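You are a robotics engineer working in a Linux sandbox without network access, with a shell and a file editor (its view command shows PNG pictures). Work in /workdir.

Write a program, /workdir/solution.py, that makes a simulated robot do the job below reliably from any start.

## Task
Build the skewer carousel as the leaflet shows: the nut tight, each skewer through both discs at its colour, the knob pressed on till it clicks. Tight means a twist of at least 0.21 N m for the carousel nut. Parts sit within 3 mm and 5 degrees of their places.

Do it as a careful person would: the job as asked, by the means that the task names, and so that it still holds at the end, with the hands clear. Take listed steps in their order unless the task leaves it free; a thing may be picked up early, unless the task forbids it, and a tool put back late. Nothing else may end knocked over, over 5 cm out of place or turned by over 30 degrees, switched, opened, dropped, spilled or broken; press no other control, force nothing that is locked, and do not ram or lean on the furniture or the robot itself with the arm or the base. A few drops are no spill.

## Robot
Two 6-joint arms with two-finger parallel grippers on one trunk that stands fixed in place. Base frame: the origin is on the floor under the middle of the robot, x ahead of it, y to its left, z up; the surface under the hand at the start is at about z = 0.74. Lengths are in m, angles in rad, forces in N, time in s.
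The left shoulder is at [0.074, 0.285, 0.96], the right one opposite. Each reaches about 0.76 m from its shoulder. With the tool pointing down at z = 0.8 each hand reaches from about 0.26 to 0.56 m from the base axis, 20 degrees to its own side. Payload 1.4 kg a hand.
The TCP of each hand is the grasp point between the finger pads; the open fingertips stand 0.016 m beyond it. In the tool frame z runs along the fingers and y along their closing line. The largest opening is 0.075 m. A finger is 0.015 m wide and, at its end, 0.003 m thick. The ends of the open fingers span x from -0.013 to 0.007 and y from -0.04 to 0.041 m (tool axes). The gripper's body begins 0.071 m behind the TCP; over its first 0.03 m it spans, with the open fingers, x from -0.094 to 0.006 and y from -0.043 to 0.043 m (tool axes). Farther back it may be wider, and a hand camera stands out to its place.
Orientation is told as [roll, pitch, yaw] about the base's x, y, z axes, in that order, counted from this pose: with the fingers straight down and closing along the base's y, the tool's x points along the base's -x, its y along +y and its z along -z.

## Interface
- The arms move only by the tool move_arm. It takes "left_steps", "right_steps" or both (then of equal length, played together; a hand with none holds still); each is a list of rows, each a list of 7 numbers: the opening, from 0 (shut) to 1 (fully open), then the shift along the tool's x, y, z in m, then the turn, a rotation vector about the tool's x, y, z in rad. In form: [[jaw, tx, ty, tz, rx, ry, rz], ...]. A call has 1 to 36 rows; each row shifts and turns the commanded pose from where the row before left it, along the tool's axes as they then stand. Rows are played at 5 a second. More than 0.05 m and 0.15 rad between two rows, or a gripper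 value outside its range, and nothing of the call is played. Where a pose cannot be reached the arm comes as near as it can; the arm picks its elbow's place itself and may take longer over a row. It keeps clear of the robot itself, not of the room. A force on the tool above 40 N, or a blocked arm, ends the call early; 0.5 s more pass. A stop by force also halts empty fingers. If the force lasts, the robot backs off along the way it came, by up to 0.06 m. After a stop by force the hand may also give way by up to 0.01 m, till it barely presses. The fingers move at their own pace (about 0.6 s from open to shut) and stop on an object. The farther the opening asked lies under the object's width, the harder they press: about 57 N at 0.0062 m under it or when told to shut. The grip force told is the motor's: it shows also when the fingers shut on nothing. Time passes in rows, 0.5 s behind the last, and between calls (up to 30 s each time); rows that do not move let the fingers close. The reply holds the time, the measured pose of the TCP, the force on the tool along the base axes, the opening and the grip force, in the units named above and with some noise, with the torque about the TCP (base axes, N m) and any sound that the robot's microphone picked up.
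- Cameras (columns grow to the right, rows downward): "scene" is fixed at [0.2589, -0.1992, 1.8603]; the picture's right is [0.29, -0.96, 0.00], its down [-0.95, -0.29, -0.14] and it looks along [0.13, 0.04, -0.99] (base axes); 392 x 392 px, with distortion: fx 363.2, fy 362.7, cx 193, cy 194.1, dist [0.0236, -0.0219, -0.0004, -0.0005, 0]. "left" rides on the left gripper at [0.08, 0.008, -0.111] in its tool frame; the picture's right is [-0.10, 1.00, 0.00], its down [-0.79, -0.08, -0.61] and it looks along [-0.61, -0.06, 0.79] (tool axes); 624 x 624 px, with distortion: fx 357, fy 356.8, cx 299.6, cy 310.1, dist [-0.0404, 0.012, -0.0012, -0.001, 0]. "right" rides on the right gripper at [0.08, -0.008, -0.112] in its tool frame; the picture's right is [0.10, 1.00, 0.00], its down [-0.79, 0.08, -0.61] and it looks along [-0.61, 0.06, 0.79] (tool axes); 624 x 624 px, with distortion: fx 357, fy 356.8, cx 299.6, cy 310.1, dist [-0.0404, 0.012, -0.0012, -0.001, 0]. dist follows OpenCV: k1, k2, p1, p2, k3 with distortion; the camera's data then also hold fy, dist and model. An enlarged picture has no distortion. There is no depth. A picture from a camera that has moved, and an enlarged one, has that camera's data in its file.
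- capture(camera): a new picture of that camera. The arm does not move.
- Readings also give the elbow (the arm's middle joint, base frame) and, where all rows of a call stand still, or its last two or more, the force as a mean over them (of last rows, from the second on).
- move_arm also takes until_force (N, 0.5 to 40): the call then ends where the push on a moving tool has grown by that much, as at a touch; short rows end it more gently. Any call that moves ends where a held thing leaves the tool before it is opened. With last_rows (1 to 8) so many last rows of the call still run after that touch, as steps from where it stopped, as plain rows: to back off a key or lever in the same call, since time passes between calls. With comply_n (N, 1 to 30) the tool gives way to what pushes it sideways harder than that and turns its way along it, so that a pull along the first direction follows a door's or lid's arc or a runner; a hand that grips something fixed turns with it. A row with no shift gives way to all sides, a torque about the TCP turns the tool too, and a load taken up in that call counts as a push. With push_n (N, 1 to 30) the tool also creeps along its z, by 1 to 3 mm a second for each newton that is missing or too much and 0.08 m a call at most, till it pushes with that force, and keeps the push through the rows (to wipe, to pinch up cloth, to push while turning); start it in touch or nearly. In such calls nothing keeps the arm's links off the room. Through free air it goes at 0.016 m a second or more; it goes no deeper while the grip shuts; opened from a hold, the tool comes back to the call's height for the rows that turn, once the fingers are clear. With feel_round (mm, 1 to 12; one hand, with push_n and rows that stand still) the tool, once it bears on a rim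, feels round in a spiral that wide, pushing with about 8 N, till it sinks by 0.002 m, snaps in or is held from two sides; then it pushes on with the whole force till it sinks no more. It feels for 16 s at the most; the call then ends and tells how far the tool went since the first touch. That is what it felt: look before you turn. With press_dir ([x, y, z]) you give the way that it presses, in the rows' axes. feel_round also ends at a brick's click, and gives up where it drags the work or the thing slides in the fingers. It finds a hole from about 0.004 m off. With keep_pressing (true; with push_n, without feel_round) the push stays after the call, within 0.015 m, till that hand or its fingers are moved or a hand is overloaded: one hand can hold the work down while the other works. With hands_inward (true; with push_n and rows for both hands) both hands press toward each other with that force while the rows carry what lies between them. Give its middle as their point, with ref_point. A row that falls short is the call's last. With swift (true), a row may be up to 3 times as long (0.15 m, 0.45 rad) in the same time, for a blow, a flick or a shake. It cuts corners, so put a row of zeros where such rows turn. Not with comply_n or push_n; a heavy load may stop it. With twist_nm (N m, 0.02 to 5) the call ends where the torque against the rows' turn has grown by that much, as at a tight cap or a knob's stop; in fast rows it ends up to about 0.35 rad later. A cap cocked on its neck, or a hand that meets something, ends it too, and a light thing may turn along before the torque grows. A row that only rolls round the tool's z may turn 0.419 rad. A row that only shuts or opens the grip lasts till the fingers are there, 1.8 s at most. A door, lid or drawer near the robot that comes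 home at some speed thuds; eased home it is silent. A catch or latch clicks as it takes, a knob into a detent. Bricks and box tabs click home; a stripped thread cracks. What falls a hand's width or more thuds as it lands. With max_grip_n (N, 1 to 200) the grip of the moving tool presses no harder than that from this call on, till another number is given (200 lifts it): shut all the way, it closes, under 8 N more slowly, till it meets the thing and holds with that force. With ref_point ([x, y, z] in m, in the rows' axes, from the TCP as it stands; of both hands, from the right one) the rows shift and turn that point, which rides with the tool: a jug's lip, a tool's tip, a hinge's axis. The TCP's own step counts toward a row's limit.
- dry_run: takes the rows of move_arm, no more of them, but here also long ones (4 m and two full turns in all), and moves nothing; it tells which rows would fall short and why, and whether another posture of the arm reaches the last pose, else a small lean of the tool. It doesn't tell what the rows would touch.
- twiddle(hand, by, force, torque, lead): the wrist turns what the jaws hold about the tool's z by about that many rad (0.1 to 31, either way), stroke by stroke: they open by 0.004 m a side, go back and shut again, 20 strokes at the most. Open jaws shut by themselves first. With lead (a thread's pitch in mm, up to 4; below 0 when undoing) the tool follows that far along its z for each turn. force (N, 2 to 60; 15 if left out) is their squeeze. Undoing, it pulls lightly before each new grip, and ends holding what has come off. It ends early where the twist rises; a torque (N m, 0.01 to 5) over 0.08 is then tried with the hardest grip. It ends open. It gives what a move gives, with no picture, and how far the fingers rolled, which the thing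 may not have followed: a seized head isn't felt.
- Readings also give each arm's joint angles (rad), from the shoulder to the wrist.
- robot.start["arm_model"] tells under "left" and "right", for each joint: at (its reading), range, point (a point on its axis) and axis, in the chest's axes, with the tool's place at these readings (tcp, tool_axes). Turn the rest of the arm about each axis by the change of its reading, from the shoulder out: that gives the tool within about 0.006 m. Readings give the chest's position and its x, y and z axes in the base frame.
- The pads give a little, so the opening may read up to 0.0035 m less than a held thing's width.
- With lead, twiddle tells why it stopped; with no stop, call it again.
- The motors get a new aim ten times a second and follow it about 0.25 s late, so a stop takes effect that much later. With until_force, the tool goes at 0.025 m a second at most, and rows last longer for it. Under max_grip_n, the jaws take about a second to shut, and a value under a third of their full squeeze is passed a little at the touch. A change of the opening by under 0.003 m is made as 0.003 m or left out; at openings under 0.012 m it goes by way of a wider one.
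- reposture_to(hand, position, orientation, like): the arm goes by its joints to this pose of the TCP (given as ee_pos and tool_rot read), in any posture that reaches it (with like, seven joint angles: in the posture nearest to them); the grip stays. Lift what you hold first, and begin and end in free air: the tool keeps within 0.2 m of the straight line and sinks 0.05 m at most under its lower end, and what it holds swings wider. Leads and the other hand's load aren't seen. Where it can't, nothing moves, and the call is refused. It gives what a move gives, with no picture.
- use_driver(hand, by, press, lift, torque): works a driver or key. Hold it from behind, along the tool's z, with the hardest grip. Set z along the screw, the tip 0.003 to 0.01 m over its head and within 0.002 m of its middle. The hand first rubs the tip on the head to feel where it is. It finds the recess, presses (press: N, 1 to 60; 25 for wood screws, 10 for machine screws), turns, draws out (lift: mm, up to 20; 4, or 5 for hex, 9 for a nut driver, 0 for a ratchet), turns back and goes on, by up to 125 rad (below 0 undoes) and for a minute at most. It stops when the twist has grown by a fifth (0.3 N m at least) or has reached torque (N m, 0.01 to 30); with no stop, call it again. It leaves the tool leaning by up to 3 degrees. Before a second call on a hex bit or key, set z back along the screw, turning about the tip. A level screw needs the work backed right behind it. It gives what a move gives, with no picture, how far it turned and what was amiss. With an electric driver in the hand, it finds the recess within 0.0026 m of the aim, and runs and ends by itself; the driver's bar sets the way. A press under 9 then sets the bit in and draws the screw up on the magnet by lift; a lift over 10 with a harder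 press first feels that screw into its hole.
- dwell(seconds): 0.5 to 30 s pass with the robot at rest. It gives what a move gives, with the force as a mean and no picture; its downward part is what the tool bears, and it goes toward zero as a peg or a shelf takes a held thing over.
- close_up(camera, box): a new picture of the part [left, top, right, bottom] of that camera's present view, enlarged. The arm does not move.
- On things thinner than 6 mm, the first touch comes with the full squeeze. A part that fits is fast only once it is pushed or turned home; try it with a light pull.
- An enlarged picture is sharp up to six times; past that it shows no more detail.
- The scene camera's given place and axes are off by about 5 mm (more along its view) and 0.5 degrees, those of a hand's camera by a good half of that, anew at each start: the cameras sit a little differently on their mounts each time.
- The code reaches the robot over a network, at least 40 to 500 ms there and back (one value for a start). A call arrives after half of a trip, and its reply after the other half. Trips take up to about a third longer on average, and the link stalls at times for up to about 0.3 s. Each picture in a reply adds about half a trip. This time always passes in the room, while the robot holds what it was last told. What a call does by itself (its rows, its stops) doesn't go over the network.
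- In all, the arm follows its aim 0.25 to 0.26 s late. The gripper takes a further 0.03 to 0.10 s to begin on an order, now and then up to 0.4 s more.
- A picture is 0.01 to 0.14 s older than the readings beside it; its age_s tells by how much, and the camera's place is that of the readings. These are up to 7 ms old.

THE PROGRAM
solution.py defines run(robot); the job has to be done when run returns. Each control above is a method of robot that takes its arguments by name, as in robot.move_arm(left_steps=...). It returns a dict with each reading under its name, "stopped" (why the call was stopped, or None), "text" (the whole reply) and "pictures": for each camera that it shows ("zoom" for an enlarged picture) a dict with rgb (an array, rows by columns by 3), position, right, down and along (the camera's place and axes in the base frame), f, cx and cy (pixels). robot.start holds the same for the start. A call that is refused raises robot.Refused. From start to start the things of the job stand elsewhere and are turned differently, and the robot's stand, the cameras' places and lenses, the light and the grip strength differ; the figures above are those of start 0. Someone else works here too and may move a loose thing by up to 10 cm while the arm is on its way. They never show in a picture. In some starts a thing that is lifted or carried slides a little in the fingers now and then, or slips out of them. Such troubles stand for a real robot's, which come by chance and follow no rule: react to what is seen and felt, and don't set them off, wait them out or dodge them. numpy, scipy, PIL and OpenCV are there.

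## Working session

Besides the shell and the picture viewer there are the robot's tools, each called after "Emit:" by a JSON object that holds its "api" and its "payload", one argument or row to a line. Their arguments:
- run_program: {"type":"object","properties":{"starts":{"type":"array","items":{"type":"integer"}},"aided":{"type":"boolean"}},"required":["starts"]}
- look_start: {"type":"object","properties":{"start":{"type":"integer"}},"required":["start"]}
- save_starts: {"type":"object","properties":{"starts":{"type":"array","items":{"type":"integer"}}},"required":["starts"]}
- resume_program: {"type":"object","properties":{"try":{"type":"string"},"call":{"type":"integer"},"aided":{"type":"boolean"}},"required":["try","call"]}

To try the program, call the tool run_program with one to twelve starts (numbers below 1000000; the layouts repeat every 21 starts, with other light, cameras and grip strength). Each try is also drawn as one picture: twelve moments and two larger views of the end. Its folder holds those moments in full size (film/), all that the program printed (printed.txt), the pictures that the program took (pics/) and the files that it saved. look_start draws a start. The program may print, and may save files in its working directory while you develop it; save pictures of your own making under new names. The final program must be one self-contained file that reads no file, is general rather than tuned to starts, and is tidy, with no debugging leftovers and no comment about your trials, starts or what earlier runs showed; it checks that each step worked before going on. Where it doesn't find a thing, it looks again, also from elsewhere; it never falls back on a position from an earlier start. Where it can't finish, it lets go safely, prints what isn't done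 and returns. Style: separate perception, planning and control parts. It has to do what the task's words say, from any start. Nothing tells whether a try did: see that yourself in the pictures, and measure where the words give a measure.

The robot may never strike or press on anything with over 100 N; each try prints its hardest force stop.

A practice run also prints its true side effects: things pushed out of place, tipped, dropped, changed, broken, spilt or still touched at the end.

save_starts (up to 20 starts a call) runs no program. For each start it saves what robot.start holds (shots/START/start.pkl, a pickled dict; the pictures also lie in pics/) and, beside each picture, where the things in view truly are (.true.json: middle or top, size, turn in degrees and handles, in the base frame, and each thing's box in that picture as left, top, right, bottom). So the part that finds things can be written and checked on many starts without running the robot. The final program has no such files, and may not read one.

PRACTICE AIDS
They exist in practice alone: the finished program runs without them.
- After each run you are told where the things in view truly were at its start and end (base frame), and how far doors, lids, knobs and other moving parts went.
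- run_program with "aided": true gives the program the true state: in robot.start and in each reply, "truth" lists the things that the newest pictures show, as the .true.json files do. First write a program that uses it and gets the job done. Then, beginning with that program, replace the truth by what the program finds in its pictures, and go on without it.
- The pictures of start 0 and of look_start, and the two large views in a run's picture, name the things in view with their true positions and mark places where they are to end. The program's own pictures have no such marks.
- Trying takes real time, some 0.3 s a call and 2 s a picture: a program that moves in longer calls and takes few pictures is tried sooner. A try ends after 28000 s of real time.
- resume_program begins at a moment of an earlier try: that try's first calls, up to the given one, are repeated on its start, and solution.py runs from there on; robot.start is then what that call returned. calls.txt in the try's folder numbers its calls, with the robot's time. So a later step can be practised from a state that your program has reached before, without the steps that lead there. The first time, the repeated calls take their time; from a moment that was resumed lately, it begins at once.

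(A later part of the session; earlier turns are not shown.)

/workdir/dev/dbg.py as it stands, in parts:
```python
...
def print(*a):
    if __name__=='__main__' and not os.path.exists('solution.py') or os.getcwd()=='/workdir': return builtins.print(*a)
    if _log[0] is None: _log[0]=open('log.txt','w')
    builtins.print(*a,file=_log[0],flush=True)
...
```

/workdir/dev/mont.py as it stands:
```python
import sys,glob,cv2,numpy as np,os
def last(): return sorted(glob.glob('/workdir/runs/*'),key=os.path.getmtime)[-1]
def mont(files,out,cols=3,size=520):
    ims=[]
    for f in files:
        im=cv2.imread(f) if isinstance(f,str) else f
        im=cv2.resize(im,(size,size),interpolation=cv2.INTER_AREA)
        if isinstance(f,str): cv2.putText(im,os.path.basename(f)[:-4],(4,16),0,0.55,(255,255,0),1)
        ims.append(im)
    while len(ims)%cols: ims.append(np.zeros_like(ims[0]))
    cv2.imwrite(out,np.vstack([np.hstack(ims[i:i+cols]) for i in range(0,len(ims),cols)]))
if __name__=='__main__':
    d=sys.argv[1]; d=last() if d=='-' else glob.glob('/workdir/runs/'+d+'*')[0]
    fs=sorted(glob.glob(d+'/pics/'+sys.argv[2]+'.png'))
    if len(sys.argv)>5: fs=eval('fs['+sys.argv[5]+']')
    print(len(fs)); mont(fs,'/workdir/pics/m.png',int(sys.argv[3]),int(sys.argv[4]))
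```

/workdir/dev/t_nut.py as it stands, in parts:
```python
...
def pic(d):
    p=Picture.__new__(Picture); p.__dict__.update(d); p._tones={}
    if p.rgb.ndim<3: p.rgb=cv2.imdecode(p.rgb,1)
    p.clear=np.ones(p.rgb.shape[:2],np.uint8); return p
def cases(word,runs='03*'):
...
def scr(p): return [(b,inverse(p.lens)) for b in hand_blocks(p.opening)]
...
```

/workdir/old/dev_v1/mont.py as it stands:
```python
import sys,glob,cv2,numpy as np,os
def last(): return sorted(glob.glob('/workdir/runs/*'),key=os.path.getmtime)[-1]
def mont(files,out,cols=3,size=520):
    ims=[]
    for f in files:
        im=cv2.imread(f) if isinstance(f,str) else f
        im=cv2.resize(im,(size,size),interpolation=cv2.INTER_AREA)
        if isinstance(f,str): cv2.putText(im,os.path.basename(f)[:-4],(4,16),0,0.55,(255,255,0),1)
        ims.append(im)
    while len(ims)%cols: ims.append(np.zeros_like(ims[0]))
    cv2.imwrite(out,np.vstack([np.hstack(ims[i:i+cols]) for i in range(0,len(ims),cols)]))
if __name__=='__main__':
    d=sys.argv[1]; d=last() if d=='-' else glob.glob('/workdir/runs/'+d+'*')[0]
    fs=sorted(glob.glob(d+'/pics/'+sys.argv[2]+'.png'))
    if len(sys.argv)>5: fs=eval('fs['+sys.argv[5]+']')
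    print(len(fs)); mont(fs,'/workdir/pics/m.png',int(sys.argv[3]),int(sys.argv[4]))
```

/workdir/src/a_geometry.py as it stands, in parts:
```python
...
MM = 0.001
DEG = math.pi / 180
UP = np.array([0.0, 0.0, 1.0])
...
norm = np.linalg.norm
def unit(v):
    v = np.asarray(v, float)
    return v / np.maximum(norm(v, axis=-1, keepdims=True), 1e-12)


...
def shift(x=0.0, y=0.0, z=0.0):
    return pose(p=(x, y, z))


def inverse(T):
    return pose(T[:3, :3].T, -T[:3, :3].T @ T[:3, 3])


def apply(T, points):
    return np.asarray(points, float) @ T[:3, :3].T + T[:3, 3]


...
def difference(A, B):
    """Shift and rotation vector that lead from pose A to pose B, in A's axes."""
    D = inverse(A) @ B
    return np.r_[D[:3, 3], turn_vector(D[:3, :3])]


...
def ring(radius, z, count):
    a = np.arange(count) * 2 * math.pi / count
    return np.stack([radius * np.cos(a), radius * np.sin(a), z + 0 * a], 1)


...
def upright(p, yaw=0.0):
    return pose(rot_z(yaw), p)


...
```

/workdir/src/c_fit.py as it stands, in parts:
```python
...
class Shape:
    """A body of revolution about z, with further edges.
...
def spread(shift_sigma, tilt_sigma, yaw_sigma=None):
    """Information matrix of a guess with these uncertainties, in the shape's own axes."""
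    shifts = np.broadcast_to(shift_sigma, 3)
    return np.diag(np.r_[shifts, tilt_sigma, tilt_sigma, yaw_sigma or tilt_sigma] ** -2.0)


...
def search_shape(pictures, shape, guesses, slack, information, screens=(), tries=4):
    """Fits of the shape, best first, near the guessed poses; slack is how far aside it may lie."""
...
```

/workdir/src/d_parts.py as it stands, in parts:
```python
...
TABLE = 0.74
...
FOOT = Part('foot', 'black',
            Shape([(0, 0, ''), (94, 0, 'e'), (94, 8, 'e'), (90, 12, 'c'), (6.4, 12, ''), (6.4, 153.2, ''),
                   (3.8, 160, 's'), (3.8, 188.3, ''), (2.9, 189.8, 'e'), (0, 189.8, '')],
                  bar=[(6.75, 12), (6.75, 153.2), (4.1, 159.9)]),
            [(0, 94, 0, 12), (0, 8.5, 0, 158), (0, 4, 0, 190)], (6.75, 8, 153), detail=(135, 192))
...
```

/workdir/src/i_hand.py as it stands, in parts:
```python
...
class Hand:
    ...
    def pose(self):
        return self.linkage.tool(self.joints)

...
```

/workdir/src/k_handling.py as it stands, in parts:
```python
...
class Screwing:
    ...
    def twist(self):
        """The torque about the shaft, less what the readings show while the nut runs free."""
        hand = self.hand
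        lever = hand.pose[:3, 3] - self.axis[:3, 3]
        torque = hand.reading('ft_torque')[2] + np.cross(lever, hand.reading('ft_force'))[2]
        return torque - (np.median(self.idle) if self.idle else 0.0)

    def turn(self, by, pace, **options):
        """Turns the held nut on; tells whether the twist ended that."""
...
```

```bash
cd /workdir && sed -n '/^DONE 1 /,$p' runs/042_start23/log.txt | grep -v "sink off\|travel off\|believe\|pairs" | cut -c1-170 | head -70; sed -n '1,/^DONE 1 /p' runs/042_start23/log.txt | grep "foot" | cut -c1-150
```

```text
DONE 1 find the parts call 361 t=1068 real 588
haul right [497.1 124. ] [357.1 104. ]
  [138 c365 r] look foot 0.17 tilt 2.4 err [45.   8.   1.3] yaw 6.4 true tilt 0
Trouble at "put the drip pan on": the foot is not where it was
   at call 365 sight < haul < fetch_foot < install < attempt
  [139 c378 l] first foot 0.82 tilt 0.4 err [-9.4 -9.  -0. ] yaw 1.2 true tilt 0
  [140 c380 l] found foot 0.73 tilt 0.2 err [-8.6 -8.6 -0.1] yaw -0.2 true tilt 0
  [141 c380 l] found foot 0.79 tilt 0.4 err [-8.1 -8.7  0.4] yaw -0.7 true tilt 0
  [142 c383 l] look foot 0.78 tilt 0.2 err [-8.5 -8.7  0.8] yaw -2.2 true tilt 0
  [143 c388 r] look foot 0.76 tilt 5.8 err [28.7  9.8 17.6] yaw 1.2 true tilt 0
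  [144 c390 r] look foot 0.45 tilt 6.0 err [15.2  6.  25. ] yaw 1.3 true tilt 0
  [145 c392 r] look foot 0.75 tilt 5.1 err [21.7 10.5 12.3] yaw 0.7 true tilt 0
haul right [424.  104.1] [354.  104.1]
  [146 c394 r] look foot 0.12 tilt 3.0 err [ 6.7 -4.   7.4] yaw -3.3 true tilt 0
Trouble at "put the drip pan on": the foot is not where it was
   at call 394 sight < haul < fetch_foot < install < attempt
  [147 c406 l] first foot 0.82 tilt 0.3 err [-9.  -7.3 -0.8] yaw -1.2 true tilt 0
  [148 c408 l] found foot 0.74 tilt 0.2 err [-8.6 -7.4 -0.6] yaw -2.2 true tilt 0
  [149 c408 l] found foot 0.78 tilt 0.3 err [-9.2 -6.7  0.5] yaw -0.9 true tilt 0
  [150 c411 l] look foot 0.78 tilt 0.2 err [-9.5 -7.3  0.8] yaw -2.1 true tilt 0
  [151 c416 r] look foot 0.77 tilt 4.9 err [19.5  7.1 15.5] yaw 1.6 true tilt 0
  [152 c418 r] look foot 0.80 tilt 4.9 err [19.6  7.3 18.3] yaw -0.6 true tilt 0
  [153 c420 r] look foot 0.75 tilt 4.5 err [15.1  8.9 12.3] yaw 0.6 true tilt 0
haul right [423.1 104.8] [353.1 104.8]
  [154 c422 r] look foot 0.77 tilt 3.8 err [ 4.7  5.5 11.7] yaw -1.7 true tilt 0
    c430 r haul off [21.  -4.1  1.5] rot 4.7 F [12.   0.7  0.1] Mz 0.12 gap 14.1
    c431 r haul off [27.5  1.   9.9] rot 7.6 F [16.  -0.4  4.2] Mz 0.29 gap 14.1
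    c432 r haul off [-2.1  2.8 -0.1] rot 0.7 F [14.7  3.9  0.6] Mz 0.07 gap 13.9
  [155 c437 r] look foot 0.43 tilt 6.0 err [-2.1  6.4 -0.6] yaw -2.1 true tilt 0
pick drip pan left direct  cost 0.1 lean 50 at [ 397.8 -100.4  746.6] tilt 3
  [156 c442 l] look drip pan 0.36 tilt 2.2 err [-16.6 -17.3   3. ] yaw -3.0 true tilt 0
  [157 c444 l] look drip pan 0.41 tilt 1.7 err [-20.7 -14.4   2.6] yaw -1.8 true tilt 0
    c451 l shut off [ 1.  -2.2  1.5] rot 0.7 F [ 0.4 -0.1  1.3] Mz 0.01 gap 31.0
  [158 c453 l] load drip pan 0.69 tilt 1.8 err [-22.4 -16.3   3.4] yaw -1.1 true tilt 3 change [-5.1  1.5  2.6] [0.8 0.3 0. ]
  [159 c456 l] look foot 0.26 tilt 2.1 err [-7.7 -6.2 -0.1] yaw -0.0 true tilt 0
Trouble at "put the drip pan on": the foot is not where it was
   at call 456 sight < line_up < put_in < install < attempt
  [160 c477 l] first foot 0.79 tilt 0.2 err [-12.   -9.2   0.6] yaw -2.5 true tilt 0
  [161 c479 l] found foot 0.70 tilt 0.2 err [-12.1  -8.8   0.3] yaw -4.6 true tilt 0
  [162 c479 l] found foot 0.76 tilt 0.3 err [-12.1  -9.    0.7] yaw -4.1 true tilt 0
  [163 c482 l] look foot 0.78 tilt 0.2 err [-13.4  -7.7   0.7] yaw -3.8 true tilt 0
  [164 c487 r] look foot 0.71 tilt 2.4 err [ 1.9 -8.4  4. ] yaw -2.8 true tilt 0
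  [165 c489 r] look foot 0.77 tilt 3.6 err [ 7.5 -3.6 11.2] yaw -1.7 true tilt 0
  [166 c491 r] look foot 0.73 tilt 1.5 err [-0.9 -3.7  4.4] yaw -2.4 true tilt 0
pick drip pan left direct  cost 0.2 lean 50 at [ 385.2 -108.5  750.3] tilt 2
  [167 c496 l] look drip pan 0.64 tilt 1.2 err [-26.1 -14.3   1.6] yaw 2.7 true tilt 0
  [168 c498 l] look drip pan 0.58 tilt 1.2 err [-24.6 -13.3   2.1] yaw 2.5 true tilt 0
    c504 l shut off [-0.  -0.5 -0.2] rot 0.4 F [-0.1 -0.1  0.9] Mz -0.04 gap 31.0
  [169 c506 l] load drip pan 0.66 tilt 1.3 err [-23.  -15.1   4.6] yaw 2.8 true tilt 2 change [ 0.6 -1.1  0.6] [-0.1  0.1 -0. ]
  [170 c509 l] look foot 0.68 tilt 0.8 err [-13.3 -10.8   2.1] yaw -3.3 true tilt 0
  [171 c510 l] load drip pan 0.64 tilt 1.8 err [-11.6  -7.8   1.5] yaw 1.8 true tilt 2 change [ 0.3  0.1 -0.3] [-0.   0.2  0. ]
    c513 l gate off [-0.   0.5 -0.5] rot 0.3 F [ 1.1 -1.3 -1.7] Mz 0.03 gap 31.0
    c520 l gate off [ 0.2 -0.5  0.8] rot 0.1 F [-1.2  0.6 -3.1] Mz -0.03 gap 31.0
BLOCKED at 153.2
BLOCKED still at 146.8
    c530 l gate off [-1.4  0.5 -0.9] rot 0.5 F [-1.6 -0.4 -1.9] Mz -0.05 gap 31.2
BLOCKED at 153.4
BLOCKED still at 149.8
    c538 l gate off [-0.1  0.1 -0.7] rot 0.3 F [-1.6  1.6 -2.4] Mz -0.02 gap 31.2
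BLOCKED at 154.4
BLOCKED still at 154.0
    c549 l gate off [-1.4 -0.3 -0.9] rot 0.7 F [ 0.2 -2.9  2.1] Mz -0.03 gap 31.0
BLOCKED at 158.3
BLOCKED still at 158.3
    c558 l gate off [-0.5 -0.4 -0. ] rot 0.2 F [-1.1 -0.3 -1.7] Mz -0.11 gap 31.0
BLOCKED at 154.4
BLOCKED still at 153.6
    c567 l gate off [ 0.1 -0.6  0.5] rot 0.3 F [ 1.7 -3.4 -0.4] Mz 0.03 gap 31.0
BLOCKED at 152.2
BLOCKED still at 149.7
  [1 c24 l] first foot 0.85 tilt 4.0 err [  3.2 -12.2   7.3] yaw -8.1 true tilt 0
   pairs foot 4 0.85 0.87
  [2 c26 l] found foot 0.75 tilt 0.1 err [ 2.7  9.8 -0.1] yaw 2.0 true tilt 0
  [3 c26 l] found foot 0.79 tilt 0.2 err [ 3.  11.   0.3] yaw 1.9 true tilt 0
  [4 c29 l] look foot 0.77 tilt 0.4 err [ 3.5 12.2  1.2] yaw 2.4 true tilt 0
  [5 c34 r] look foot 0.25 tilt 4.7 err [33.7 21.8 -6.5] yaw 1.0 true tilt 0
  [6 c36 r] look foot 0.41 tilt 3.2 err [43.6 15.9 -8.3] yaw 4.4 true tilt 0
  [7 c38 r] look foot 0.28 tilt 2.5 err [ 47.5  17.6 -12.9] yaw 7.1 true tilt 0
```

View /workdir/runs/042_start23/film.png

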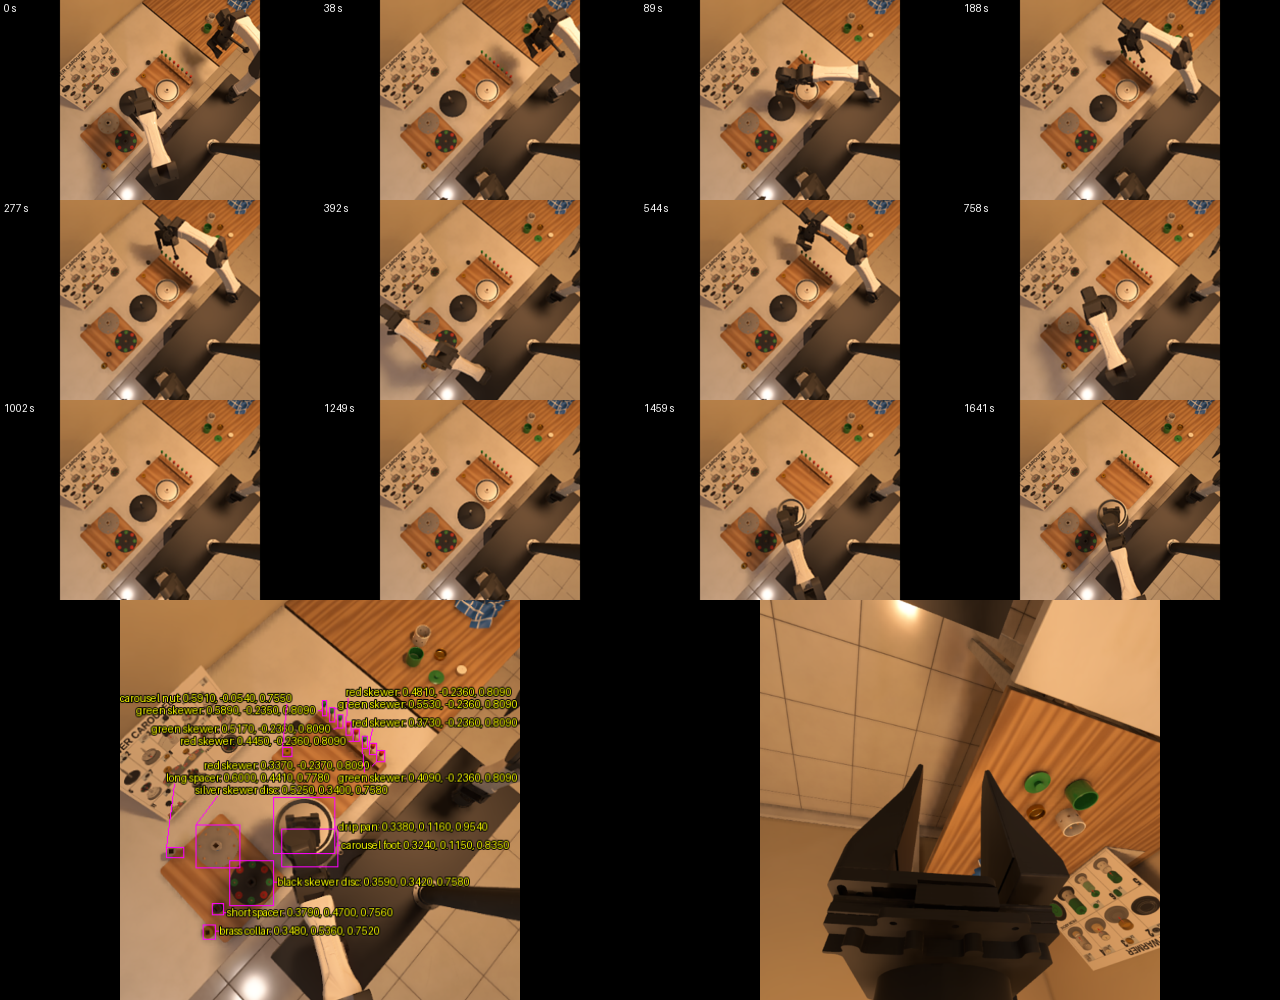

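```bash
cd /workdir && python3 dev/dm.py 042_start23 5,6,7,8,9,10 3 420 2>&1 | tail -2; cat dev/dm.py; sed -n '1,/^DONE 1 /p' runs/042_start23/log.txt | grep -v "travel off\|believe\|pairs" | cut -c1-130 | sed -n 5,50p
```

```text
import sys,glob; sys.path.insert(0,'/workdir/dev')
from mont import mont; from viz import rundir
fs=sorted(glob.glob(rundir(sys.argv[1])+'/**/*.jpg',recursive=True)); import cv2
sel=eval('np.r_['+sys.argv[2]+']',{'np':__import__('numpy')})
ims=[cv2.imread(fs[i-1]) for i in sel if i<=len(fs)]
mont(ims,'/workdir/pics/m.png',int(sys.argv[3]) if len(sys.argv)>3 else 4,int(sys.argv[4]) if len(sys.argv)>4 else 400)
  [5 c34 r] look foot 0.25 tilt 4.7 err [33.7 21.8 -6.5] yaw 1.0 true tilt 0
  [6 c36 r] look foot 0.41 tilt 3.2 err [43.6 15.9 -8.3] yaw 4.4 true tilt 0
  [7 c38 r] look foot 0.28 tilt 2.5 err [ 47.5  17.6 -12.9] yaw 7.1 true tilt 0
  [8 c40 r] first drip pan 0.40 tilt 11.4 err [22.8 -5.5 11.3] yaw 0.2 true tilt 0
  [9 c42 r] first drip pan 0.40 tilt 1.8 err [ 43.6 -10.8  -2.9] yaw -0.1 true tilt 0
  [10 c44 r] first drip pan 0.49 tilt 9.0 err [ 26.9 -12.4   6.8] yaw -3.6 true tilt 0
  [11 c46 r] found drip pan 0.48 tilt 9.0 err [ 26.7 -12.8   6.9] yaw -0.1 true tilt 0
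  [12 c46 r] found drip pan 0.86 tilt 6.0 err [30.1 -7.7  3.5] yaw -0.9 true tilt 0
  [13 c48 r] look drip pan 0.85 tilt 5.8 err [30.4 -7.3  4.4] yaw -1.1 true tilt 0
  [14 c51 l] first silver disc 0.76 tilt 0.6 err [  0.2 -10.8  -0.8] yaw 0.9 true tilt 0
  [15 c53 l] found silver disc 0.80 tilt 0.6 err [  0.2 -10.6  -0.8] yaw -0.9 true tilt 0
  [16 c53 l] found silver disc 0.77 tilt 0.9 err [-0.4 -8.2 -0.3] yaw -0.7 true tilt 0
  [17 c55 l] look silver disc 0.77 tilt 0.7 err [-1.  -7.9 -1.2] yaw -0.6 true tilt 0
  [18 c57 l] first black disc 0.84 tilt 1.0 err [-0.8 -2.3  0.7] yaw 0.8 true tilt 0
  [19 c59 l] found black disc 0.86 tilt 0.9 err [-0.9 -2.3  0.7] yaw -0.8 true tilt 0
  [20 c59 l] found black disc 0.87 tilt 1.0 err [-0.8 -2.3  0.9] yaw -0.8 true tilt 0
  [21 c61 l] look black disc 0.83 tilt 0.9 err [-0.3 -2.2  1. ] yaw -0.7 true tilt 0
  [22 c63 l] first red skewer 0.10 tilt 3.3 err [-65.4 600.1  -9.4] yaw 1.4 true tilt 1
  [23 c66 r] first red skewer 0.41 tilt 3.0 err [ 56.  -16.5  -6.7] yaw 0.0 true tilt 1
  [24 c68 r] first red skewer 0.32 tilt 3.2 err [-13.7 -15.8  -8. ] yaw -1.1 true tilt 1
  [25 c70 r] first red skewer 0.31 tilt 2.2 err [ 20.  -12.6  -0.7] yaw 0.5 true tilt 1
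  [26 c73 l] first green skewer 0.20 tilt 2.6 err [-130.6  559.9   -7.7] yaw 0.1 true tilt 1
  [27 c75 l] first green skewer 0.10 tilt 3.8 err [-112.8  602.2    1.8] yaw -1.0 true tilt 1
  [28 c78 r] first green skewer 0.41 tilt 4.1 err [-13.1 -15.   -1. ] yaw -0.1 true tilt 1
  [29 c80 r] first green skewer 0.45 tilt 1.6 err [-16.7 -14.4   1.5] yaw 0.1 true tilt 1
  [30 c84 r] first red skewer 0.39 tilt 3.3 err [-13.9 -15.4  -6.1] yaw -0.2 true tilt 1
  [31 c87 l] first red skewer 0.24 tilt 2.8 err [-23.8 634.8  -8.8] yaw 1.2 true tilt 1
  [32 c90 r] first red skewer 0.42 tilt 3.3 err [-13.7 -15.4  -3.1] yaw 0.0 true tilt 1
  [33 c92 r] first red skewer 0.11 tilt 96.8 err [  5.3   0.7 -70.9] yaw -5.9 true tilt 1
  [34 c94 r] first green skewer 0.18 tilt 87.2 err [ -7.7   3.6 -52.8] yaw 2.5 true tilt 1
  [35 c96 r] first green skewer 0.07 tilt 3.4 err [ 15.3 -32.1  -9.4] yaw 1.3 true tilt 1
  [36 c98 r] first green skewer 0.41 tilt 3.1 err [-50.8 -14.1  -2.6] yaw 0.5 true tilt 1
  [37 c100 r] first green skewer 0.09 tilt 0.9 err [  1.2 -30.4  -3.4] yaw 0.9 true tilt 1
  [38 c102 r] first red skewer 0.08 tilt 1.8 err [  1.7 -32.   -6.8] yaw 0.7 true tilt 1
  [39 c104 r] first red skewer 0.08 tilt 1.3 err [ 22.1 -30.   -6.6] yaw 1.4 true tilt 1
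  [40 c106 r] first red skewer 0.07 tilt 1.7 err [-15.3 -29.9  -0.1] yaw 1.3 true tilt 1
  [41 c108 r] first red skewer 0.08 tilt 4.1 err [  1.1 -27.3  -5.2] yaw 1.0 true tilt 1
  [42 c110 r] first green skewer 0.37 tilt 2.3 err [-14.  -15.1  -9.2] yaw -0.2 true tilt 1
  [43 c112 r] first green skewer 0.07 tilt 2.0 err [-16.9 -28.1  -4.2] yaw 1.4 true tilt 1
  [44 c114 r] first green skewer 0.11 tilt 88.0 err [ 32.2 -41.8 -62.4] yaw -3.7 true tilt 1
  [45 c116 r] first green skewer 0.20 tilt 90.1 err [ 99.4  -6.2 -58.8] yaw 1.7 true tilt 1
  [46 c118 r] first red skewer 0.06 tilt 91.9 err [  57.6 -217.6  -53.4] yaw -0.3 true tilt 1
  [47 c120 r] first red skewer 0.21 tilt 96.7 err [ 57.8 -68.5 -53.5] yaw -4.8 true tilt 1
  [48 c123 l] first red skewer 0.10 tilt 1.7 err [-60.8 582.2  -9.3] yaw -0.6 true tilt 1
  [49 c126 r] first red skewer 0.24 tilt 97.1 err [ 98.3 -69.5 -53.1] yaw -1.8 true tilt 1
  [50 c128 r] first green skewer 0.13 tilt 3.3 err [ 63.3 -25.   -7.9] yaw 0.9 true tilt 1
```

```bash
cd /workdir && sed -n '/^def fit_shape/,$p' src/c_fit.py
```

```text
def fit_shape(pictures, shape, T, information, screens=(), reaches=(12, 6, 3), guess=None):
    """Moves the pose until the shape's outline lies on the edges of pictures taken from one place."""
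    guess = T if guess is None else guess
    score, normal = 0.0, information
    for reach in reaches:
        outlines = [(p, Outline(p, shape, T, screens)) for p in pictures]
        outlines = [(o, *o.responses(p, reach)) for p, o in outlines if len(o.points)]
        if sum(len(o.points) for o, _, _ in outlines) < 12:
            return Fit(T, 0.0)
        J, weight, normals = (np.concatenate([getattr(o, name) for o, _, _ in outlines])
                              for name in ('jacobian', 'weight', 'normal'))
        offsets, clarity = (np.concatenate([o[i] for o in outlines]) for i in (1, 2))
        away, d, coarse = difference(guess, T), np.zeros(6), outlines[0][0].coarse
        for sigma in np.geomspace(max(0.55 * reach, 1.2 * coarse), max(0.2 * reach, 0.9 * coarse), 6):
            miss = offsets - (J @ d)[:, None]
            match = clarity * np.exp(-0.5 * (miss / sigma) ** 2)
            w = weight / (match.sum(1) + 0.15) / (2 * sigma) ** 2
            normal = J.T @ (J * (w * match.sum(1))[:, None]) + information
            d = d + np.linalg.solve(normal, J.T @ (w * (match * miss).sum(1)) - information @ (away + d))
        miss = offsets - (J @ d)[:, None]
        met = (clarity * np.exp(-0.5 * (miss / (1.5 * coarse)) ** 2)).max(1)
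        found, due = (np.linalg.det(normals.T * w @ normals + 1e-3 * np.eye(2)) for w in (weight * met, weight))
        score = min(np.average(met, weights=weight), 1.4 * math.sqrt(found / due))
        T = T @ twist(d)
    return Fit(T, score, np.linalg.inv(normal), weight.sum())


class EdgeMap:
    """A small copy of a picture that tells, for each of several directions, where such edges run."""

    DIRECTIONS = 12

    def __init__(self, picture, scale, reach):
        self.scale, self.reach = scale, int(reach / scale) + 1
        small, clear = self.shrink(picture.tones(1.0)), self.shrink(picture.clear) > 0.99
        gx, gy = (cv2.Scharr(small, -1, *d) / 32 for d in ((1, 0), (0, 1)))
        xx, yy, xy = (gx * gx).sum(2), (gy * gy).sum(2), (gx * gy).sum(2)
        energy = xx + yy
        clarity = clear * energy / (energy + 6 * np.median(energy[clear]) + 0.015 ** 2)
        slope = 0.5 * np.arctan2(2 * xy, xx - yy)
        self.layers = []
        for k in range(self.DIRECTIONS):
            match = (clarity * np.cos(slope - k * math.pi / self.DIRECTIONS) ** 12).astype(np.float32)
            match = cv2.GaussianBlur(cv2.dilate(match, np.ones((2, 2))), (0, 0), 0.8)
            self.layers.append(self.pad(match - 0.5 * cv2.blur(match, (15, 15))))

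    def shrink(self, image):
        return cv2.resize(np.float32(image), None, fx=1 / self.scale, fy=1 / self.scale, interpolation=cv2.INTER_AREA)

    def pad(self, layer):
        """A layer in whole hundredths, with a rim for the shifts."""
        return np.pad(np.int8(np.rint(100 * layer)), (self.reach, self.reach + 2))

    def means(self, layers, pixels, weights=None):
        """Mean of what the layers hold at the pixels, for every shift of them within reach."""
        n, weights = 2 * self.reach + 1, np.ones(len(pixels)) if weights is None else weights
        total = np.zeros((n, n), np.float32)
        for layer, (u, v), w in zip(layers, (pixels / self.scale + 0.5).astype(int), weights):
            total += np.float32(w) * layer[v:v + n, u:u + n]
        return total / max(100 * np.sum(weights), 1e-6)

    def scores(self, outline, balanced=False):
        """How well the outline lies on edges, for every shift; balanced asks for edges both ways."""
        angles = np.arctan2(outline.normal[:, 1], outline.normal[:, 0])
        directions = np.rint(angles / math.pi * self.DIRECTIONS).astype(int) % self.DIRECTIONS
        main = np.cos(2 * angles - np.angle(outline.weight @ np.exp(2j * angles))) > 0
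        a, b = (self.means([self.layers[k] for k in directions[group]], outline.pixels[group], outline.weight[group])
                for group in (main, ~main))
        mean = b + (a - b) * (outline.weight @ main / max(outline.weight.sum(), 1e-6))
        return np.minimum(mean, 1.15 * np.sqrt(a.clip(0) * b.clip(0))) if balanced else mean

    def peaks(self, scores, count):
        """The best scores, each with its shift in the picture."""
        for _ in range(count):
            v, u = np.unravel_index(scores.argmax(), scores.shape)
            yield float(scores[v, u]), (np.array([u, v]) - self.reach) * self.scale
            scores[max(0, v - 4):v + 5, max(0, u - 4):u + 5] = -1


def search_shape(pictures, shape, guesses, slack, information, screens=(), tries=4):
    """Fits of the shape, best first, near the guessed poses; slack is how far aside it may lie."""
    picture = pictures[0]
    middle = np.array([0, 0, shape.height / 2])
    pixels_per_metre = picture.f / norm(apply(guesses[0], middle))
    scale = float(np.clip(pixels_per_metre * shape.radius / 22, 1.5, 4.0))
    edges, starts = EdgeMap(picture, scale, slack * pixels_per_metre), []
    for T in guesses:
        outline = Outline(picture, shape, T, screens, pitch=3.5 * scale)
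        if len(outline.points) >= 10:
            at = picture.project(apply(T, middle))
            length = outline.weight.sum() ** 0.4
            starts += [(score * length, pose(turn_onto(picture.ray(at), picture.ray(at + step))) @ T)
                       for score, step in edges.peaks(edges.scores(outline), 2)]
    starts.sort(key=lambda s: -s[0])
    reaches = (4 * scale, 2.5 * scale, 1.5 * scale + 1, 3)
    fits = [fit_shape(pictures, shape, T, information, screens, reaches) for _, T in starts[:tries]]
    return sorted(fits, key=lambda f: -f.merit) or [Fit(guesses[0], 0.0)]
```

View /workdir/pics/m.png

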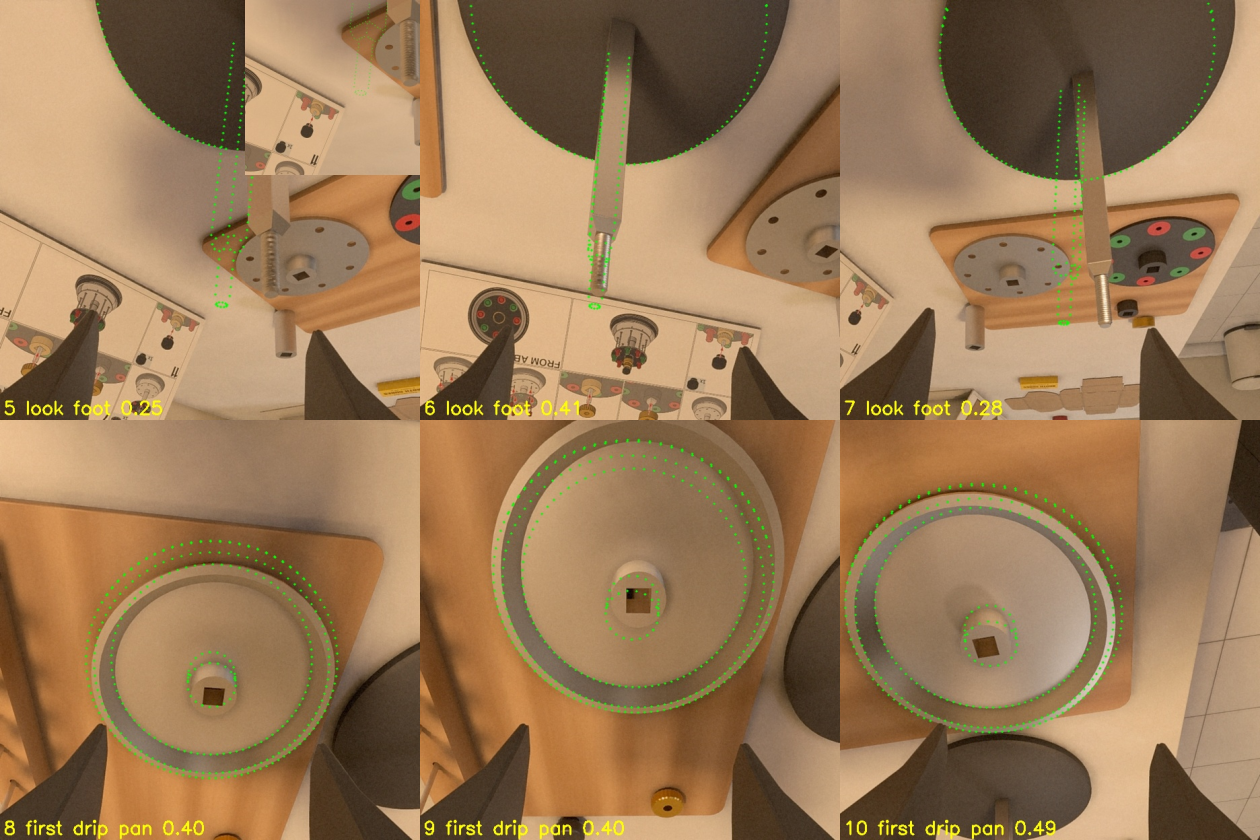

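```bash
cd /workdir && for d in runs/03[0-9]_* runs/042_*; do if grep -q "^DONE 1 " $d/log.txt 2>/dev/null; then echo "$(basename $d) $(grep '^DONE 1 ' $d/log.txt | cut -d' ' -f6-7) $(grep 'look foot\|first foot' $d/log.txt | head -6 | grep -v "^xx" | sed -E 's/.*c[0-9]+ ([lr])\] (first|look) foot ([0-9.]+) tilt ([0-9.]+) err \[([^]]*)\].*/\1 \3 t\4 [\5]/' | sed -E 's/\.[0-9] / /g; s/ +/ /g' | awk 'NR==1||NR==3||NR==4' | tr '\n' '|')"; fi; done
```

```text
031_start0 call 119 r 0.83 t2 [ 5. 15 12.5]|l 0.77 t1 [ 4 -0 1.3]|l 0.73 t0 [-6 -5 -0.2]|
031_start3 call 130 l 0.87 t2 [-1 3 -5.8]|r 0.74 t2 [-0 9. 3.6]|r 0.79 t0 [ 2 -5 0.1]|
032_start30 call 174 r 0.82 t3 [11 9 12. ]|l 0.77 t1 [-0 -6 2. ]|l 0.80 t0 [-4 -1 1. ]|
032_start67 call 128 r 0.89 t1 [-1 10 2.7]|l 0.74 t2 [ 6 -6 4.2]|l 0.76 t0 [-7 3 0.3]|
032_start78 call 113 l 0.84 t1 [ 8 0 -0.2]|r 0.77 t3 [-6 -7 -8.9]|r 0.82 t1 [ 2 3 -0.7]|
033_start32 call 122 r 0.83 t4 [-1 17 5.6]|l 0.75 t2 [ 6 -7. 3.1]|l 0.77 t0 [-7 -1. 1.2]|
033_start33 call 152 l 0.88 t3 [ 6 -3 5.4]|r 0.75 t3 [ 8 11 8.9]|r 0.81 t0 [-5 1 -0.9]|
033_start43 call 122 r 0.82 t1 [-1 2 -3.5]|l 0.76 t1 [ 0. -5 3.8]|l 0.74 t0 [-0 3 -1. ]|
033_start67 call 124 r 0.88 t1 [-0 9 1.7]|l 0.78 t2 [ 6 -5 5.3]|l 0.75 t0 [-5 4 -1.9]|
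038_start30 call 122 r 0.82 t3 [11 9 12.1]|l 0.77 t1 [ 0 -5 2. ]|l 0.79 t0 [-4 -1 0.9]|
038_start32 call 126 r 0.82 t4 [-1 17 5.3]|l 0.77 t2 [ 5 -6 4.6]|l 0.75 t0 [-8. -1 -0.3]|
038_start36 call 115 l 0.82 t1 [ 8 -1 0.3]|r 0.75 t3 [-5 -7 -9.4]|r 0.82 t1 [ 1 2 -0.2]|
038_start43 call 122 r 0.81 t1 [-1 2 -3.5]|l 0.78 t1 [-0. -6 3. ]|l 0.75 t0 [-0 4 -0.5]|
038_start67 call 116 r 0.88 t1 [-0 9 2.4]|l 0.76 t2 [ 6 -6. 5.3]|l 0.75 t0 [-6 4 -1. ]|
042_start23 call 361 l 0.85 t4 [ 3 -12 7.3]|r 0.25 t4 [33 21 -6.5]|r 0.41 t3 [43 15 -8.3]|
042_start24 call 128 l 0.89 t1 [-1. 2 -5.1]|r 0.73 t1 [-1 9 3. ]|r 0.79 t0 [ 4 -5 -0.4]|
042_start26 call 140 l 0.76 t3 [-10 1 -10.6]|r 0.74 t0 [ 4 12 3. ]|l 0.79 t3 [ -7 9 -10.2]|
042_start27 call 115 l 0.86 t2 [ 9 -3 5.4]|r 0.67 t0 [0 5 0.7]|r 0.75 t0 [-4 5 0.3]|
042_start53 call 124 r 0.89 t3 [-0 16 6.5]|l 0.79 t2 [ 5 -6 4.7]|l 0.78 t0 [-6 0 -0.2]|
```

```bash
cd /workdir && cat dev/t_sk.py | head -30; sed -n '/^def rest_poses/,/^def /p' src/f_search.py; sed -n '/^def spread/,/^class\|^def f/p' src/c_fit.py | head -30; sed -n '/^class Fit/,/^def /p' src/c_fit.py; cat dev/viz.py
```

```text
from t_nut import *
TIP=Shape([(0,0,''),(0.9,0,'es'),(2,5.7,'s'),(2,8,''),(0,8,'')],rough=0.17)
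ims=[];t0=time.time()
C=[c for w in('red skewer','green skewer') for c in cases(w,'033*') if c[1].startswith(('load','slid')) and len(c[3])>1]
print(len(C))
for n,l,T,P in C:
    back=inverse(P[0].lens); hold=P[0].lens@T; pad=inverse(hold)@pose(p=PAD)
    A=np.arange(-7,7.1,.5); out=[]
    for a in A:
        G=back@pose(rot_y(a*DEG),PAD)@inverse(pad)
        out.append(fit_shape(P[1:],TIP,G,spread(0.6*MM,0.3*DEG),scr(P[0]),(8,4)))
    S=np.array([f.score for f in out]); k=S.argmax()
    print(n,'best %.1f %.2f at0 %.2f'%(A[k],S[k],S[14]),''.join(str(int(s*10)) for s in S))
    p=P[1]; im=bright(p.rgb); draw(im,Outline(p,TIP,out[k].T,scr(p),pitch=9).pixels)
    u,v=np.clip(p.project(out[k].T[:3,3]).astype(int),100,523); im=im[v-100:v+100,u-100:u+100].copy(); cv2.putText(im,'%s %.2f'%(n[-3:],S[k]),(2,15),0,.5,(0,255,255),1); ims.append(im)
print(time.time()-t0)
ims+= [ims[0]*0]*(-len(ims)%7)
cv2.imwrite('/workdir/pics/m.png',np.vstack([np.hstack(ims[i:i+7]) for i in range(0,len(ims),7)]))
def rest_poses(part, hint):
    """The poses in which a part may rest where it is hinted at."""
    if part.flat or (part.shape.height > 3 * part.shape.radius and tilt_of(hint) < 0.1):
        return [hint]
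    tilts = (0, 22, 45, 68, 90, 112, 135, 158, 180)[:5 if len(part.turns) == 8 else 9]
    turns = attitudes([90], 10) if part.shape.height > 3 * part.shape.radius else attitudes(tilts, 25)
    return [resting(part, R, apply(hint, part.core)[:2], BOARD - 4 * MM) for R in turns]
def spread(shift_sigma, tilt_sigma, yaw_sigma=None):
    """Information matrix of a guess with these uncertainties, in the shape's own axes."""
    shifts = np.broadcast_to(shift_sigma, 3)
    return np.diag(np.r_[shifts, tilt_sigma, tilt_sigma, yaw_sigma or tilt_sigma] ** -2.0)


def fit_shape(pictures, shape, T, information, screens=(), reaches=(12, 6, 3), guess=None):
class Fit:
    """A fitted pose (camera frame), its covariance, and as its score the share of the outline that lies on
    edges (less where these all run one way). The merit also counts how long that outline is."""

    def __init__(self, T, score, covariance=None, length=0.0):
        self.T, self.score, self.covariance = T, score, covariance
        self.merit = score * length ** 0.4


def spread(shift_sigma, tilt_sigma, yaw_sigma=None):
import json,glob,cv2,numpy as np,os
def load_src(*names,g=None):
    g={} if g is None else g
    for n in names: exec(compile(open('/workdir/src/'+n+'.py').read(),n,'exec'),g)
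    return g
def rundir(d):
    return sorted(glob.glob('/workdir/runs/*'),key=os.path.getmtime)[-1] if d=='-' else glob.glob('/workdir/runs/'+d+'*')[0]
def picdata(run,n):
    f=glob.glob(rundir(run)+'/pics/%03d_*.png'%n)[0]
    d=json.load(open(f[:-4]+'.json')); d['rgb']=cv2.imread(f)[:,:,::-1].copy(); return d
def draw(im,pix,col=(0,255,0),k=1):
    for p in pix: cv2.circle(im,(int(p[0]*16*k+8*(k-1)),int(p[1]*16*k+8*(k-1))),18,col,-1,cv2.LINE_AA,4)
    return im
def bright(rgb): return (255*(rgb[:,:,::-1]/255.)**0.7).astype(np.uint8).copy()
```

```bash
cd /workdir && cat dev/t_nut.py | head -24
```

```text
import sys,pickle,time; sys.path.insert(0,'/workdir/dev')
from viz import *; from mont import mont
load_src('a_geometry','b_arm','c_fit','d_parts','e_map','f_search',g=globals())
np.set_printoptions(precision=1,suppress=True,linewidth=200)
def pic(d):
    p=Picture.__new__(Picture); p.__dict__.update(d); p._tones={}
    if p.rgb.ndim<3: p.rgb=cv2.imdecode(p.rgb,1)
    p.clear=np.ones(p.rgb.shape[:2],np.uint8); return p
def cases(word,runs='03*'):
    for log in sorted(glob.glob('/workdir/runs/%s/log.txt'%runs)):
        for l in open(log):
            if l.startswith('  [') and any(w+' '+word in l for w in('look','load','slid','rider')):
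                f=os.path.dirname(log)+'/dbg/%03d.pkl'%int(l[3:].split()[0])
                if os.path.exists(f) and os.path.getsize(f)>1000:
                    try: label,sh,T,P=pickle.load(open(f,'rb'))
                    except Exception: continue
                    yield f[14:-4],label,T,[pic(p) for p in P]
def scr(p): return [(b,inverse(p.lens)) for b in hand_blocks(p.opening)]
if __name__=='__main__':
    A=[(0, 0, ''), (9, 0, 'es'), (9, 3, ''), (14.1, 4.4, 'c'), (14.9, 5.2, 'cs'), (14.9, 13.8, 'c'),(14.1, 15, 'e'), (0, 15, '')]
    B=[(0, 0, ''), (9, 0, 'es'), (9, 3, ''), (14.1, 4.4, 'c'), (14.8, 5.2, 'cs'), (14.8, 13.8, ''),(14.5, 14.8, 'e'), (0, 15, '')]
    sp=[(0, 0, 15, 4.33), (0, 0, 0, 4.33)]
    S=[Shape(A,spots=sp)]+[Shape(X,spots=sp,rough=r) for X in(A,B) for r in(.2,.3,.45)]
    C=[(n,l,T,P) for n,l,T,P in cases('nut')]
```

```bash
cd /workdir/dev && cat > t_wide.py <<'EOF'
from t_nut import *
def around(T,shape,scales=(0.88,0.94,1,1.06,1.12),tilt=5*DEG):
    mid=apply(T,UP*shape.height/2)
    return [pose(p=(s-1)*mid)@T@pose(turn(v),UP*shape.height/2)@shift(z=-shape.height/2) for s in scales for v in [np.zeros(3),*ring(tilt,0,4)]]
def run(P,G,wide,shape):
    if wide: return search_shape(P,shape,around(G,shape),0.06,spread(20*MM,5*DEG),scr(P[0]),wide)[0]
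    return search_shape(P,shape,[G],0.035,spread(10*MM,3*DEG,5*DEG),scr(P[0]),2)[0]
shape=FOOT.shape
if __name__=='__main__':
  for n in (5,6,7):
    l,sh,T,P=pickle.load(open('/workdir/runs/042_start23/dbg/%03d.pkl'%n,'rb')); P=[pic(p) for p in P]
    G=inverse(P[0].guess)@upright([.5085,.148,TABLE],8*DEG)
    for w in (0,4,8):
        t=time.time(); f=run(P,G,w,shape); d=difference(G,f.T); print(n,w,'%.2f'%f.score,d[:3]/MM,d[3:]/DEG,'%.1fs'%(time.time()-t))
  rng=np.random.default_rng(0); C=[c for c in cases('foot','04[2]*') if int(c[0][-3:])<8 and 'start23' not in c[0]]
  R={w:[] for w in (0,4,8)}
  for n,l,T,P in C:
    for k in range(3):
        E=pose(p=[0,0,-.15])@twist(np.r_[unit(rng.normal(size=3))*0.025,unit(rng.normal(size=3))*7*DEG])@pose(p=[0,0,.15])
        for w in R:
            f=run(P,E@T,w,shape); R[w].append((norm(apply(f.T,UP*.1)-apply(T,UP*.1))<3*MM and norm(f.T[:3,2]-T[:3,2])<.02,f.score))
  for w,r in R.items(): r=np.array(r); print(w,'ok',r[:,0].mean(),'of',len(r),'good min %.2f'%r[r[:,0]>0,1].min(),'bad',np.sort(r[r[:,0]==0,1])[::-1][:8].round(2).tolist())
EOF
python3 t_wide.py
```

```text
5 0 0.25 [-52.2  -9.8  -5. ] [ 0.2  4.7 -1.4] 0.1s
5 4 0.25 [-59.3 -12.5   1.5] [-1.4  2.9  2.9] 0.1s
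5 8 0.27 [-60.8 -14.1   1.7] [-0.1  1.9  4.5] 0.2s
6 0 0.40 [-32.8 -15.7 -13.8] [0.2 4.1 1.5] 0.0s
6 4 0.76 [-68.5 -17.8  12.2] [ 0.5 -2.3 -5.2] 0.1s
6 8 0.76 [-68.5 -17.8  12.2] [ 0.5 -2.3 -5.2] 0.2s
7 0 0.28 [-30.8 -19.  -13.4] [-2.3  0.5  5.3] 0.0s
7 4 0.77 [-41.1 -32.8  -1.5] [-2.1 -5.1 -4.5] 0.1s
7 8 0.77 [-41.1 -32.8  -1.5] [-2.1 -5.1 -4.5] 0.2s
0 ok 0.24444444444444444 of 45 good min 0.48 bad [0.56, 0.53, 0.41, 0.38, 0.38, 0.37, 0.34, 0.32]
4 ok 0.7555555555555555 of 45 good min 0.56 bad [0.65, 0.55, 0.54, 0.53, 0.46, 0.44, 0.44, 0.42]
8 ok 0.8444444444444444 of 45 good min 0.56 bad [0.65, 0.54, 0.53, 0.49, 0.47, 0.44, 0.42]
```

```bash
cd /workdir/dev && cat > t_moved.py <<'EOF'
from t_nut import *
import collections
for n in (4,5):
    l,sh,T,P=pickle.load(open('/workdir/runs/042_start23/dbg/%03d.pkl'%n,'rb')); print([t['centre'] for t in P[0]['truth'] if 'foot' in t['name']])
rng=np.random.default_rng(0); out=collections.defaultdict(list); good=collections.defaultdict(list)
for log in glob.glob('/workdir/runs/038*/log.txt')+glob.glob('/workdir/runs/042*/log.txt'):
    if 'start23' in log: continue
    for l in open(log):
        if l.startswith('  [') and '] look ' in l:
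            w=l.split('] look ')[1].split(' tilt')[0]; name,score=w[:-5],float(w[-4:]); good[name].append(score)
            if rng.random()>(0.25 if name=='foot' else 0.3 if 'skewer' in name else 1): continue
            _,sh,T,P=pickle.load(open(os.path.dirname(log)+'/dbg/%03d.pkl'%int(l[3:].split()[0]),'rb')); P=[pic(p) for p in P]
            shape=Shape.__new__(Shape); shape.__dict__.update(sh)
            for k in range(2):
                C=P[0].guess; d=rng.uniform(.025,.1); a=rng.uniform(0,6.3); G=inverse(C)@shift(d*math.cos(a),d*math.sin(a))@C@T
                f=search_shape(P,shape,[G],0.013,spread(10*MM,3*DEG,5*DEG),scr(P[0]),2)[0]; mid=UP*shape.height/2
                if norm(apply(f.T,mid)-apply(T,mid))>5*MM: out[name].append((f.score,norm(apply(f.T,mid)-apply(G,mid))/MM,norm(f.T[:3,2]-G[:3,2])/DEG,d/MM))
for n,r in out.items():
    r=np.array(r); r=r[np.argsort(-r[:,0])]; print(n,len(r),'>.35:',(r[:,0]>.35).sum(),' '.join('%.2f/%.0f/%.0f(%.0f)'%tuple(x) for x in r[:7]),'\n    good',len(good[n]),np.sort(good[n])[:10].tolist(),np.median(good[n]))
EOF
python3 t_moved.py
```

```text
[[0.505, 0.136, 0.835]]
[[0.433, 0.111, 0.835]]
foot 215 >.35: 2 0.59/28/2(31) 0.41/22/4(53) 0.33/11/3(25) 0.31/10/3(25) 0.30/8/5(31) 0.29/21/5(40) 0.27/13/5(55) 
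    good 408 [0.06, 0.08, 0.44, 0.47, 0.52, 0.53, 0.57, 0.58, 0.59, 0.59] 0.74
drip pan 54 >.35: 1 0.37/20/7(25) 0.33/23/7(42) 0.33/19/6(27) 0.32/23/2(31) 0.29/8/5(31) 0.29/21/7(33) 0.29/7/2(37) 
    good 27 [0.54, 0.59, 0.62, 0.63, 0.64, 0.64, 0.65, 0.65, 0.65, 0.66] 0.72
silver disc 54 >.35: 0 0.28/16/5(45) 0.26/13/5(38) 0.24/9/5(56) 0.22/16/6(26) 0.21/2/2(88) 0.21/5/2(29) 0.19/16/9(30) 
    good 27 [0.74, 0.75, 0.76, 0.76, 0.78, 0.78, 0.78, 0.78, 0.79, 0.81] 0.81
black disc 60 >.35: 1 0.48/12/0(96) 0.31/7/1(80) 0.30/15/1(98) 0.26/21/5(26) 0.26/5/1(84) 0.20/10/0(33) 0.20/16/2(90) 
    good 30 [0.82, 0.82, 0.82, 0.83, 0.83, 0.85, 0.85, 0.85, 0.86, 0.86] 0.87
short spacer 36 >.35: 1 0.37/9/3(30) 0.30/9/3(31) 0.28/10/1(41) 0.28/10/4(39) 0.26/15/5(31) 0.26/8/5(34) 0.25/11/6(38) 
    good 18 [0.76, 0.77, 0.83, 0.85, 0.85, 0.85, 0.85, 0.86, 0.87, 0.87] 0.87
long spacer 36 >.35: 1 0.37/17/2(26) 0.31/20/5(40) 0.30/15/6(35) 0.25/12/5(46) 0.20/10/3(42) 0.19/5/4(81) 0.18/10/2(44) 
    good 18 [0.63, 0.72, 0.75, 0.75, 0.77, 0.8, 0.8, 0.81, 0.81, 0.82] 0.815
brass collar 40 >.35: 0 0.25/11/5(42) 0.18/12/7(27) 0.17/12/7(25) 0.16/7/2(30) 0.16/7/2(71) 0.15/18/3(53) 0.14/15/3(79) 
    good 20 [0.75, 0.75, 0.76, 0.78, 0.79, 0.79, 0.79, 0.8, 0.8, 0.81] 0.81
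nut 32 >.35: 0 0.19/16/4(49) 0.16/17/2(30) 0.14/9/3(43) 0.10/13/3(56) 0.09/15/5(46) 0.09/10/2(31) 0.09/7/1(43) 
    good 16 [0.64, 0.64, 0.64, 0.65, 0.66, 0.66, 0.66, 0.67, 0.67, 0.68] 0.67
red skewer 24 >.35: 4 0.58/11/1(90) 0.50/11/1(31) 0.50/6/0(36) 0.42/10/3(52) 0.31/12/2(90) 0.24/10/1(70) 0.24/7/2(53) 
    good 64 [0.51, 0.52, 0.54, 0.58, 0.59, 0.59, 0.59, 0.6, 0.6, 0.6] 0.69
green skewer 36 >.35: 1 0.59/11/1(33) 0.24/12/3(28) 0.21/15/3(32) 0.18/15/2(33) 0.18/12/4(55) 0.17/4/1(34) 0.16/17/2(65) 
    good 68 [0.08, 0.09, 0.57, 0.6, 0.61, 0.61, 0.62, 0.63, 0.63, 0.64] 0.705
knob 32 >.35: 0 0.17/10/2(36) 0.16/16/6(31) 0.16/11/1(44) 0.16/10/2(42) 0.12/10/4(36) 0.11/11/3(28) 0.10/9/3(37) 
    good 16 [0.62, 0.62, 0.65, 0.67, 0.68, 0.7, 0.71, 0.73, 0.73, 0.75] 0.73
```

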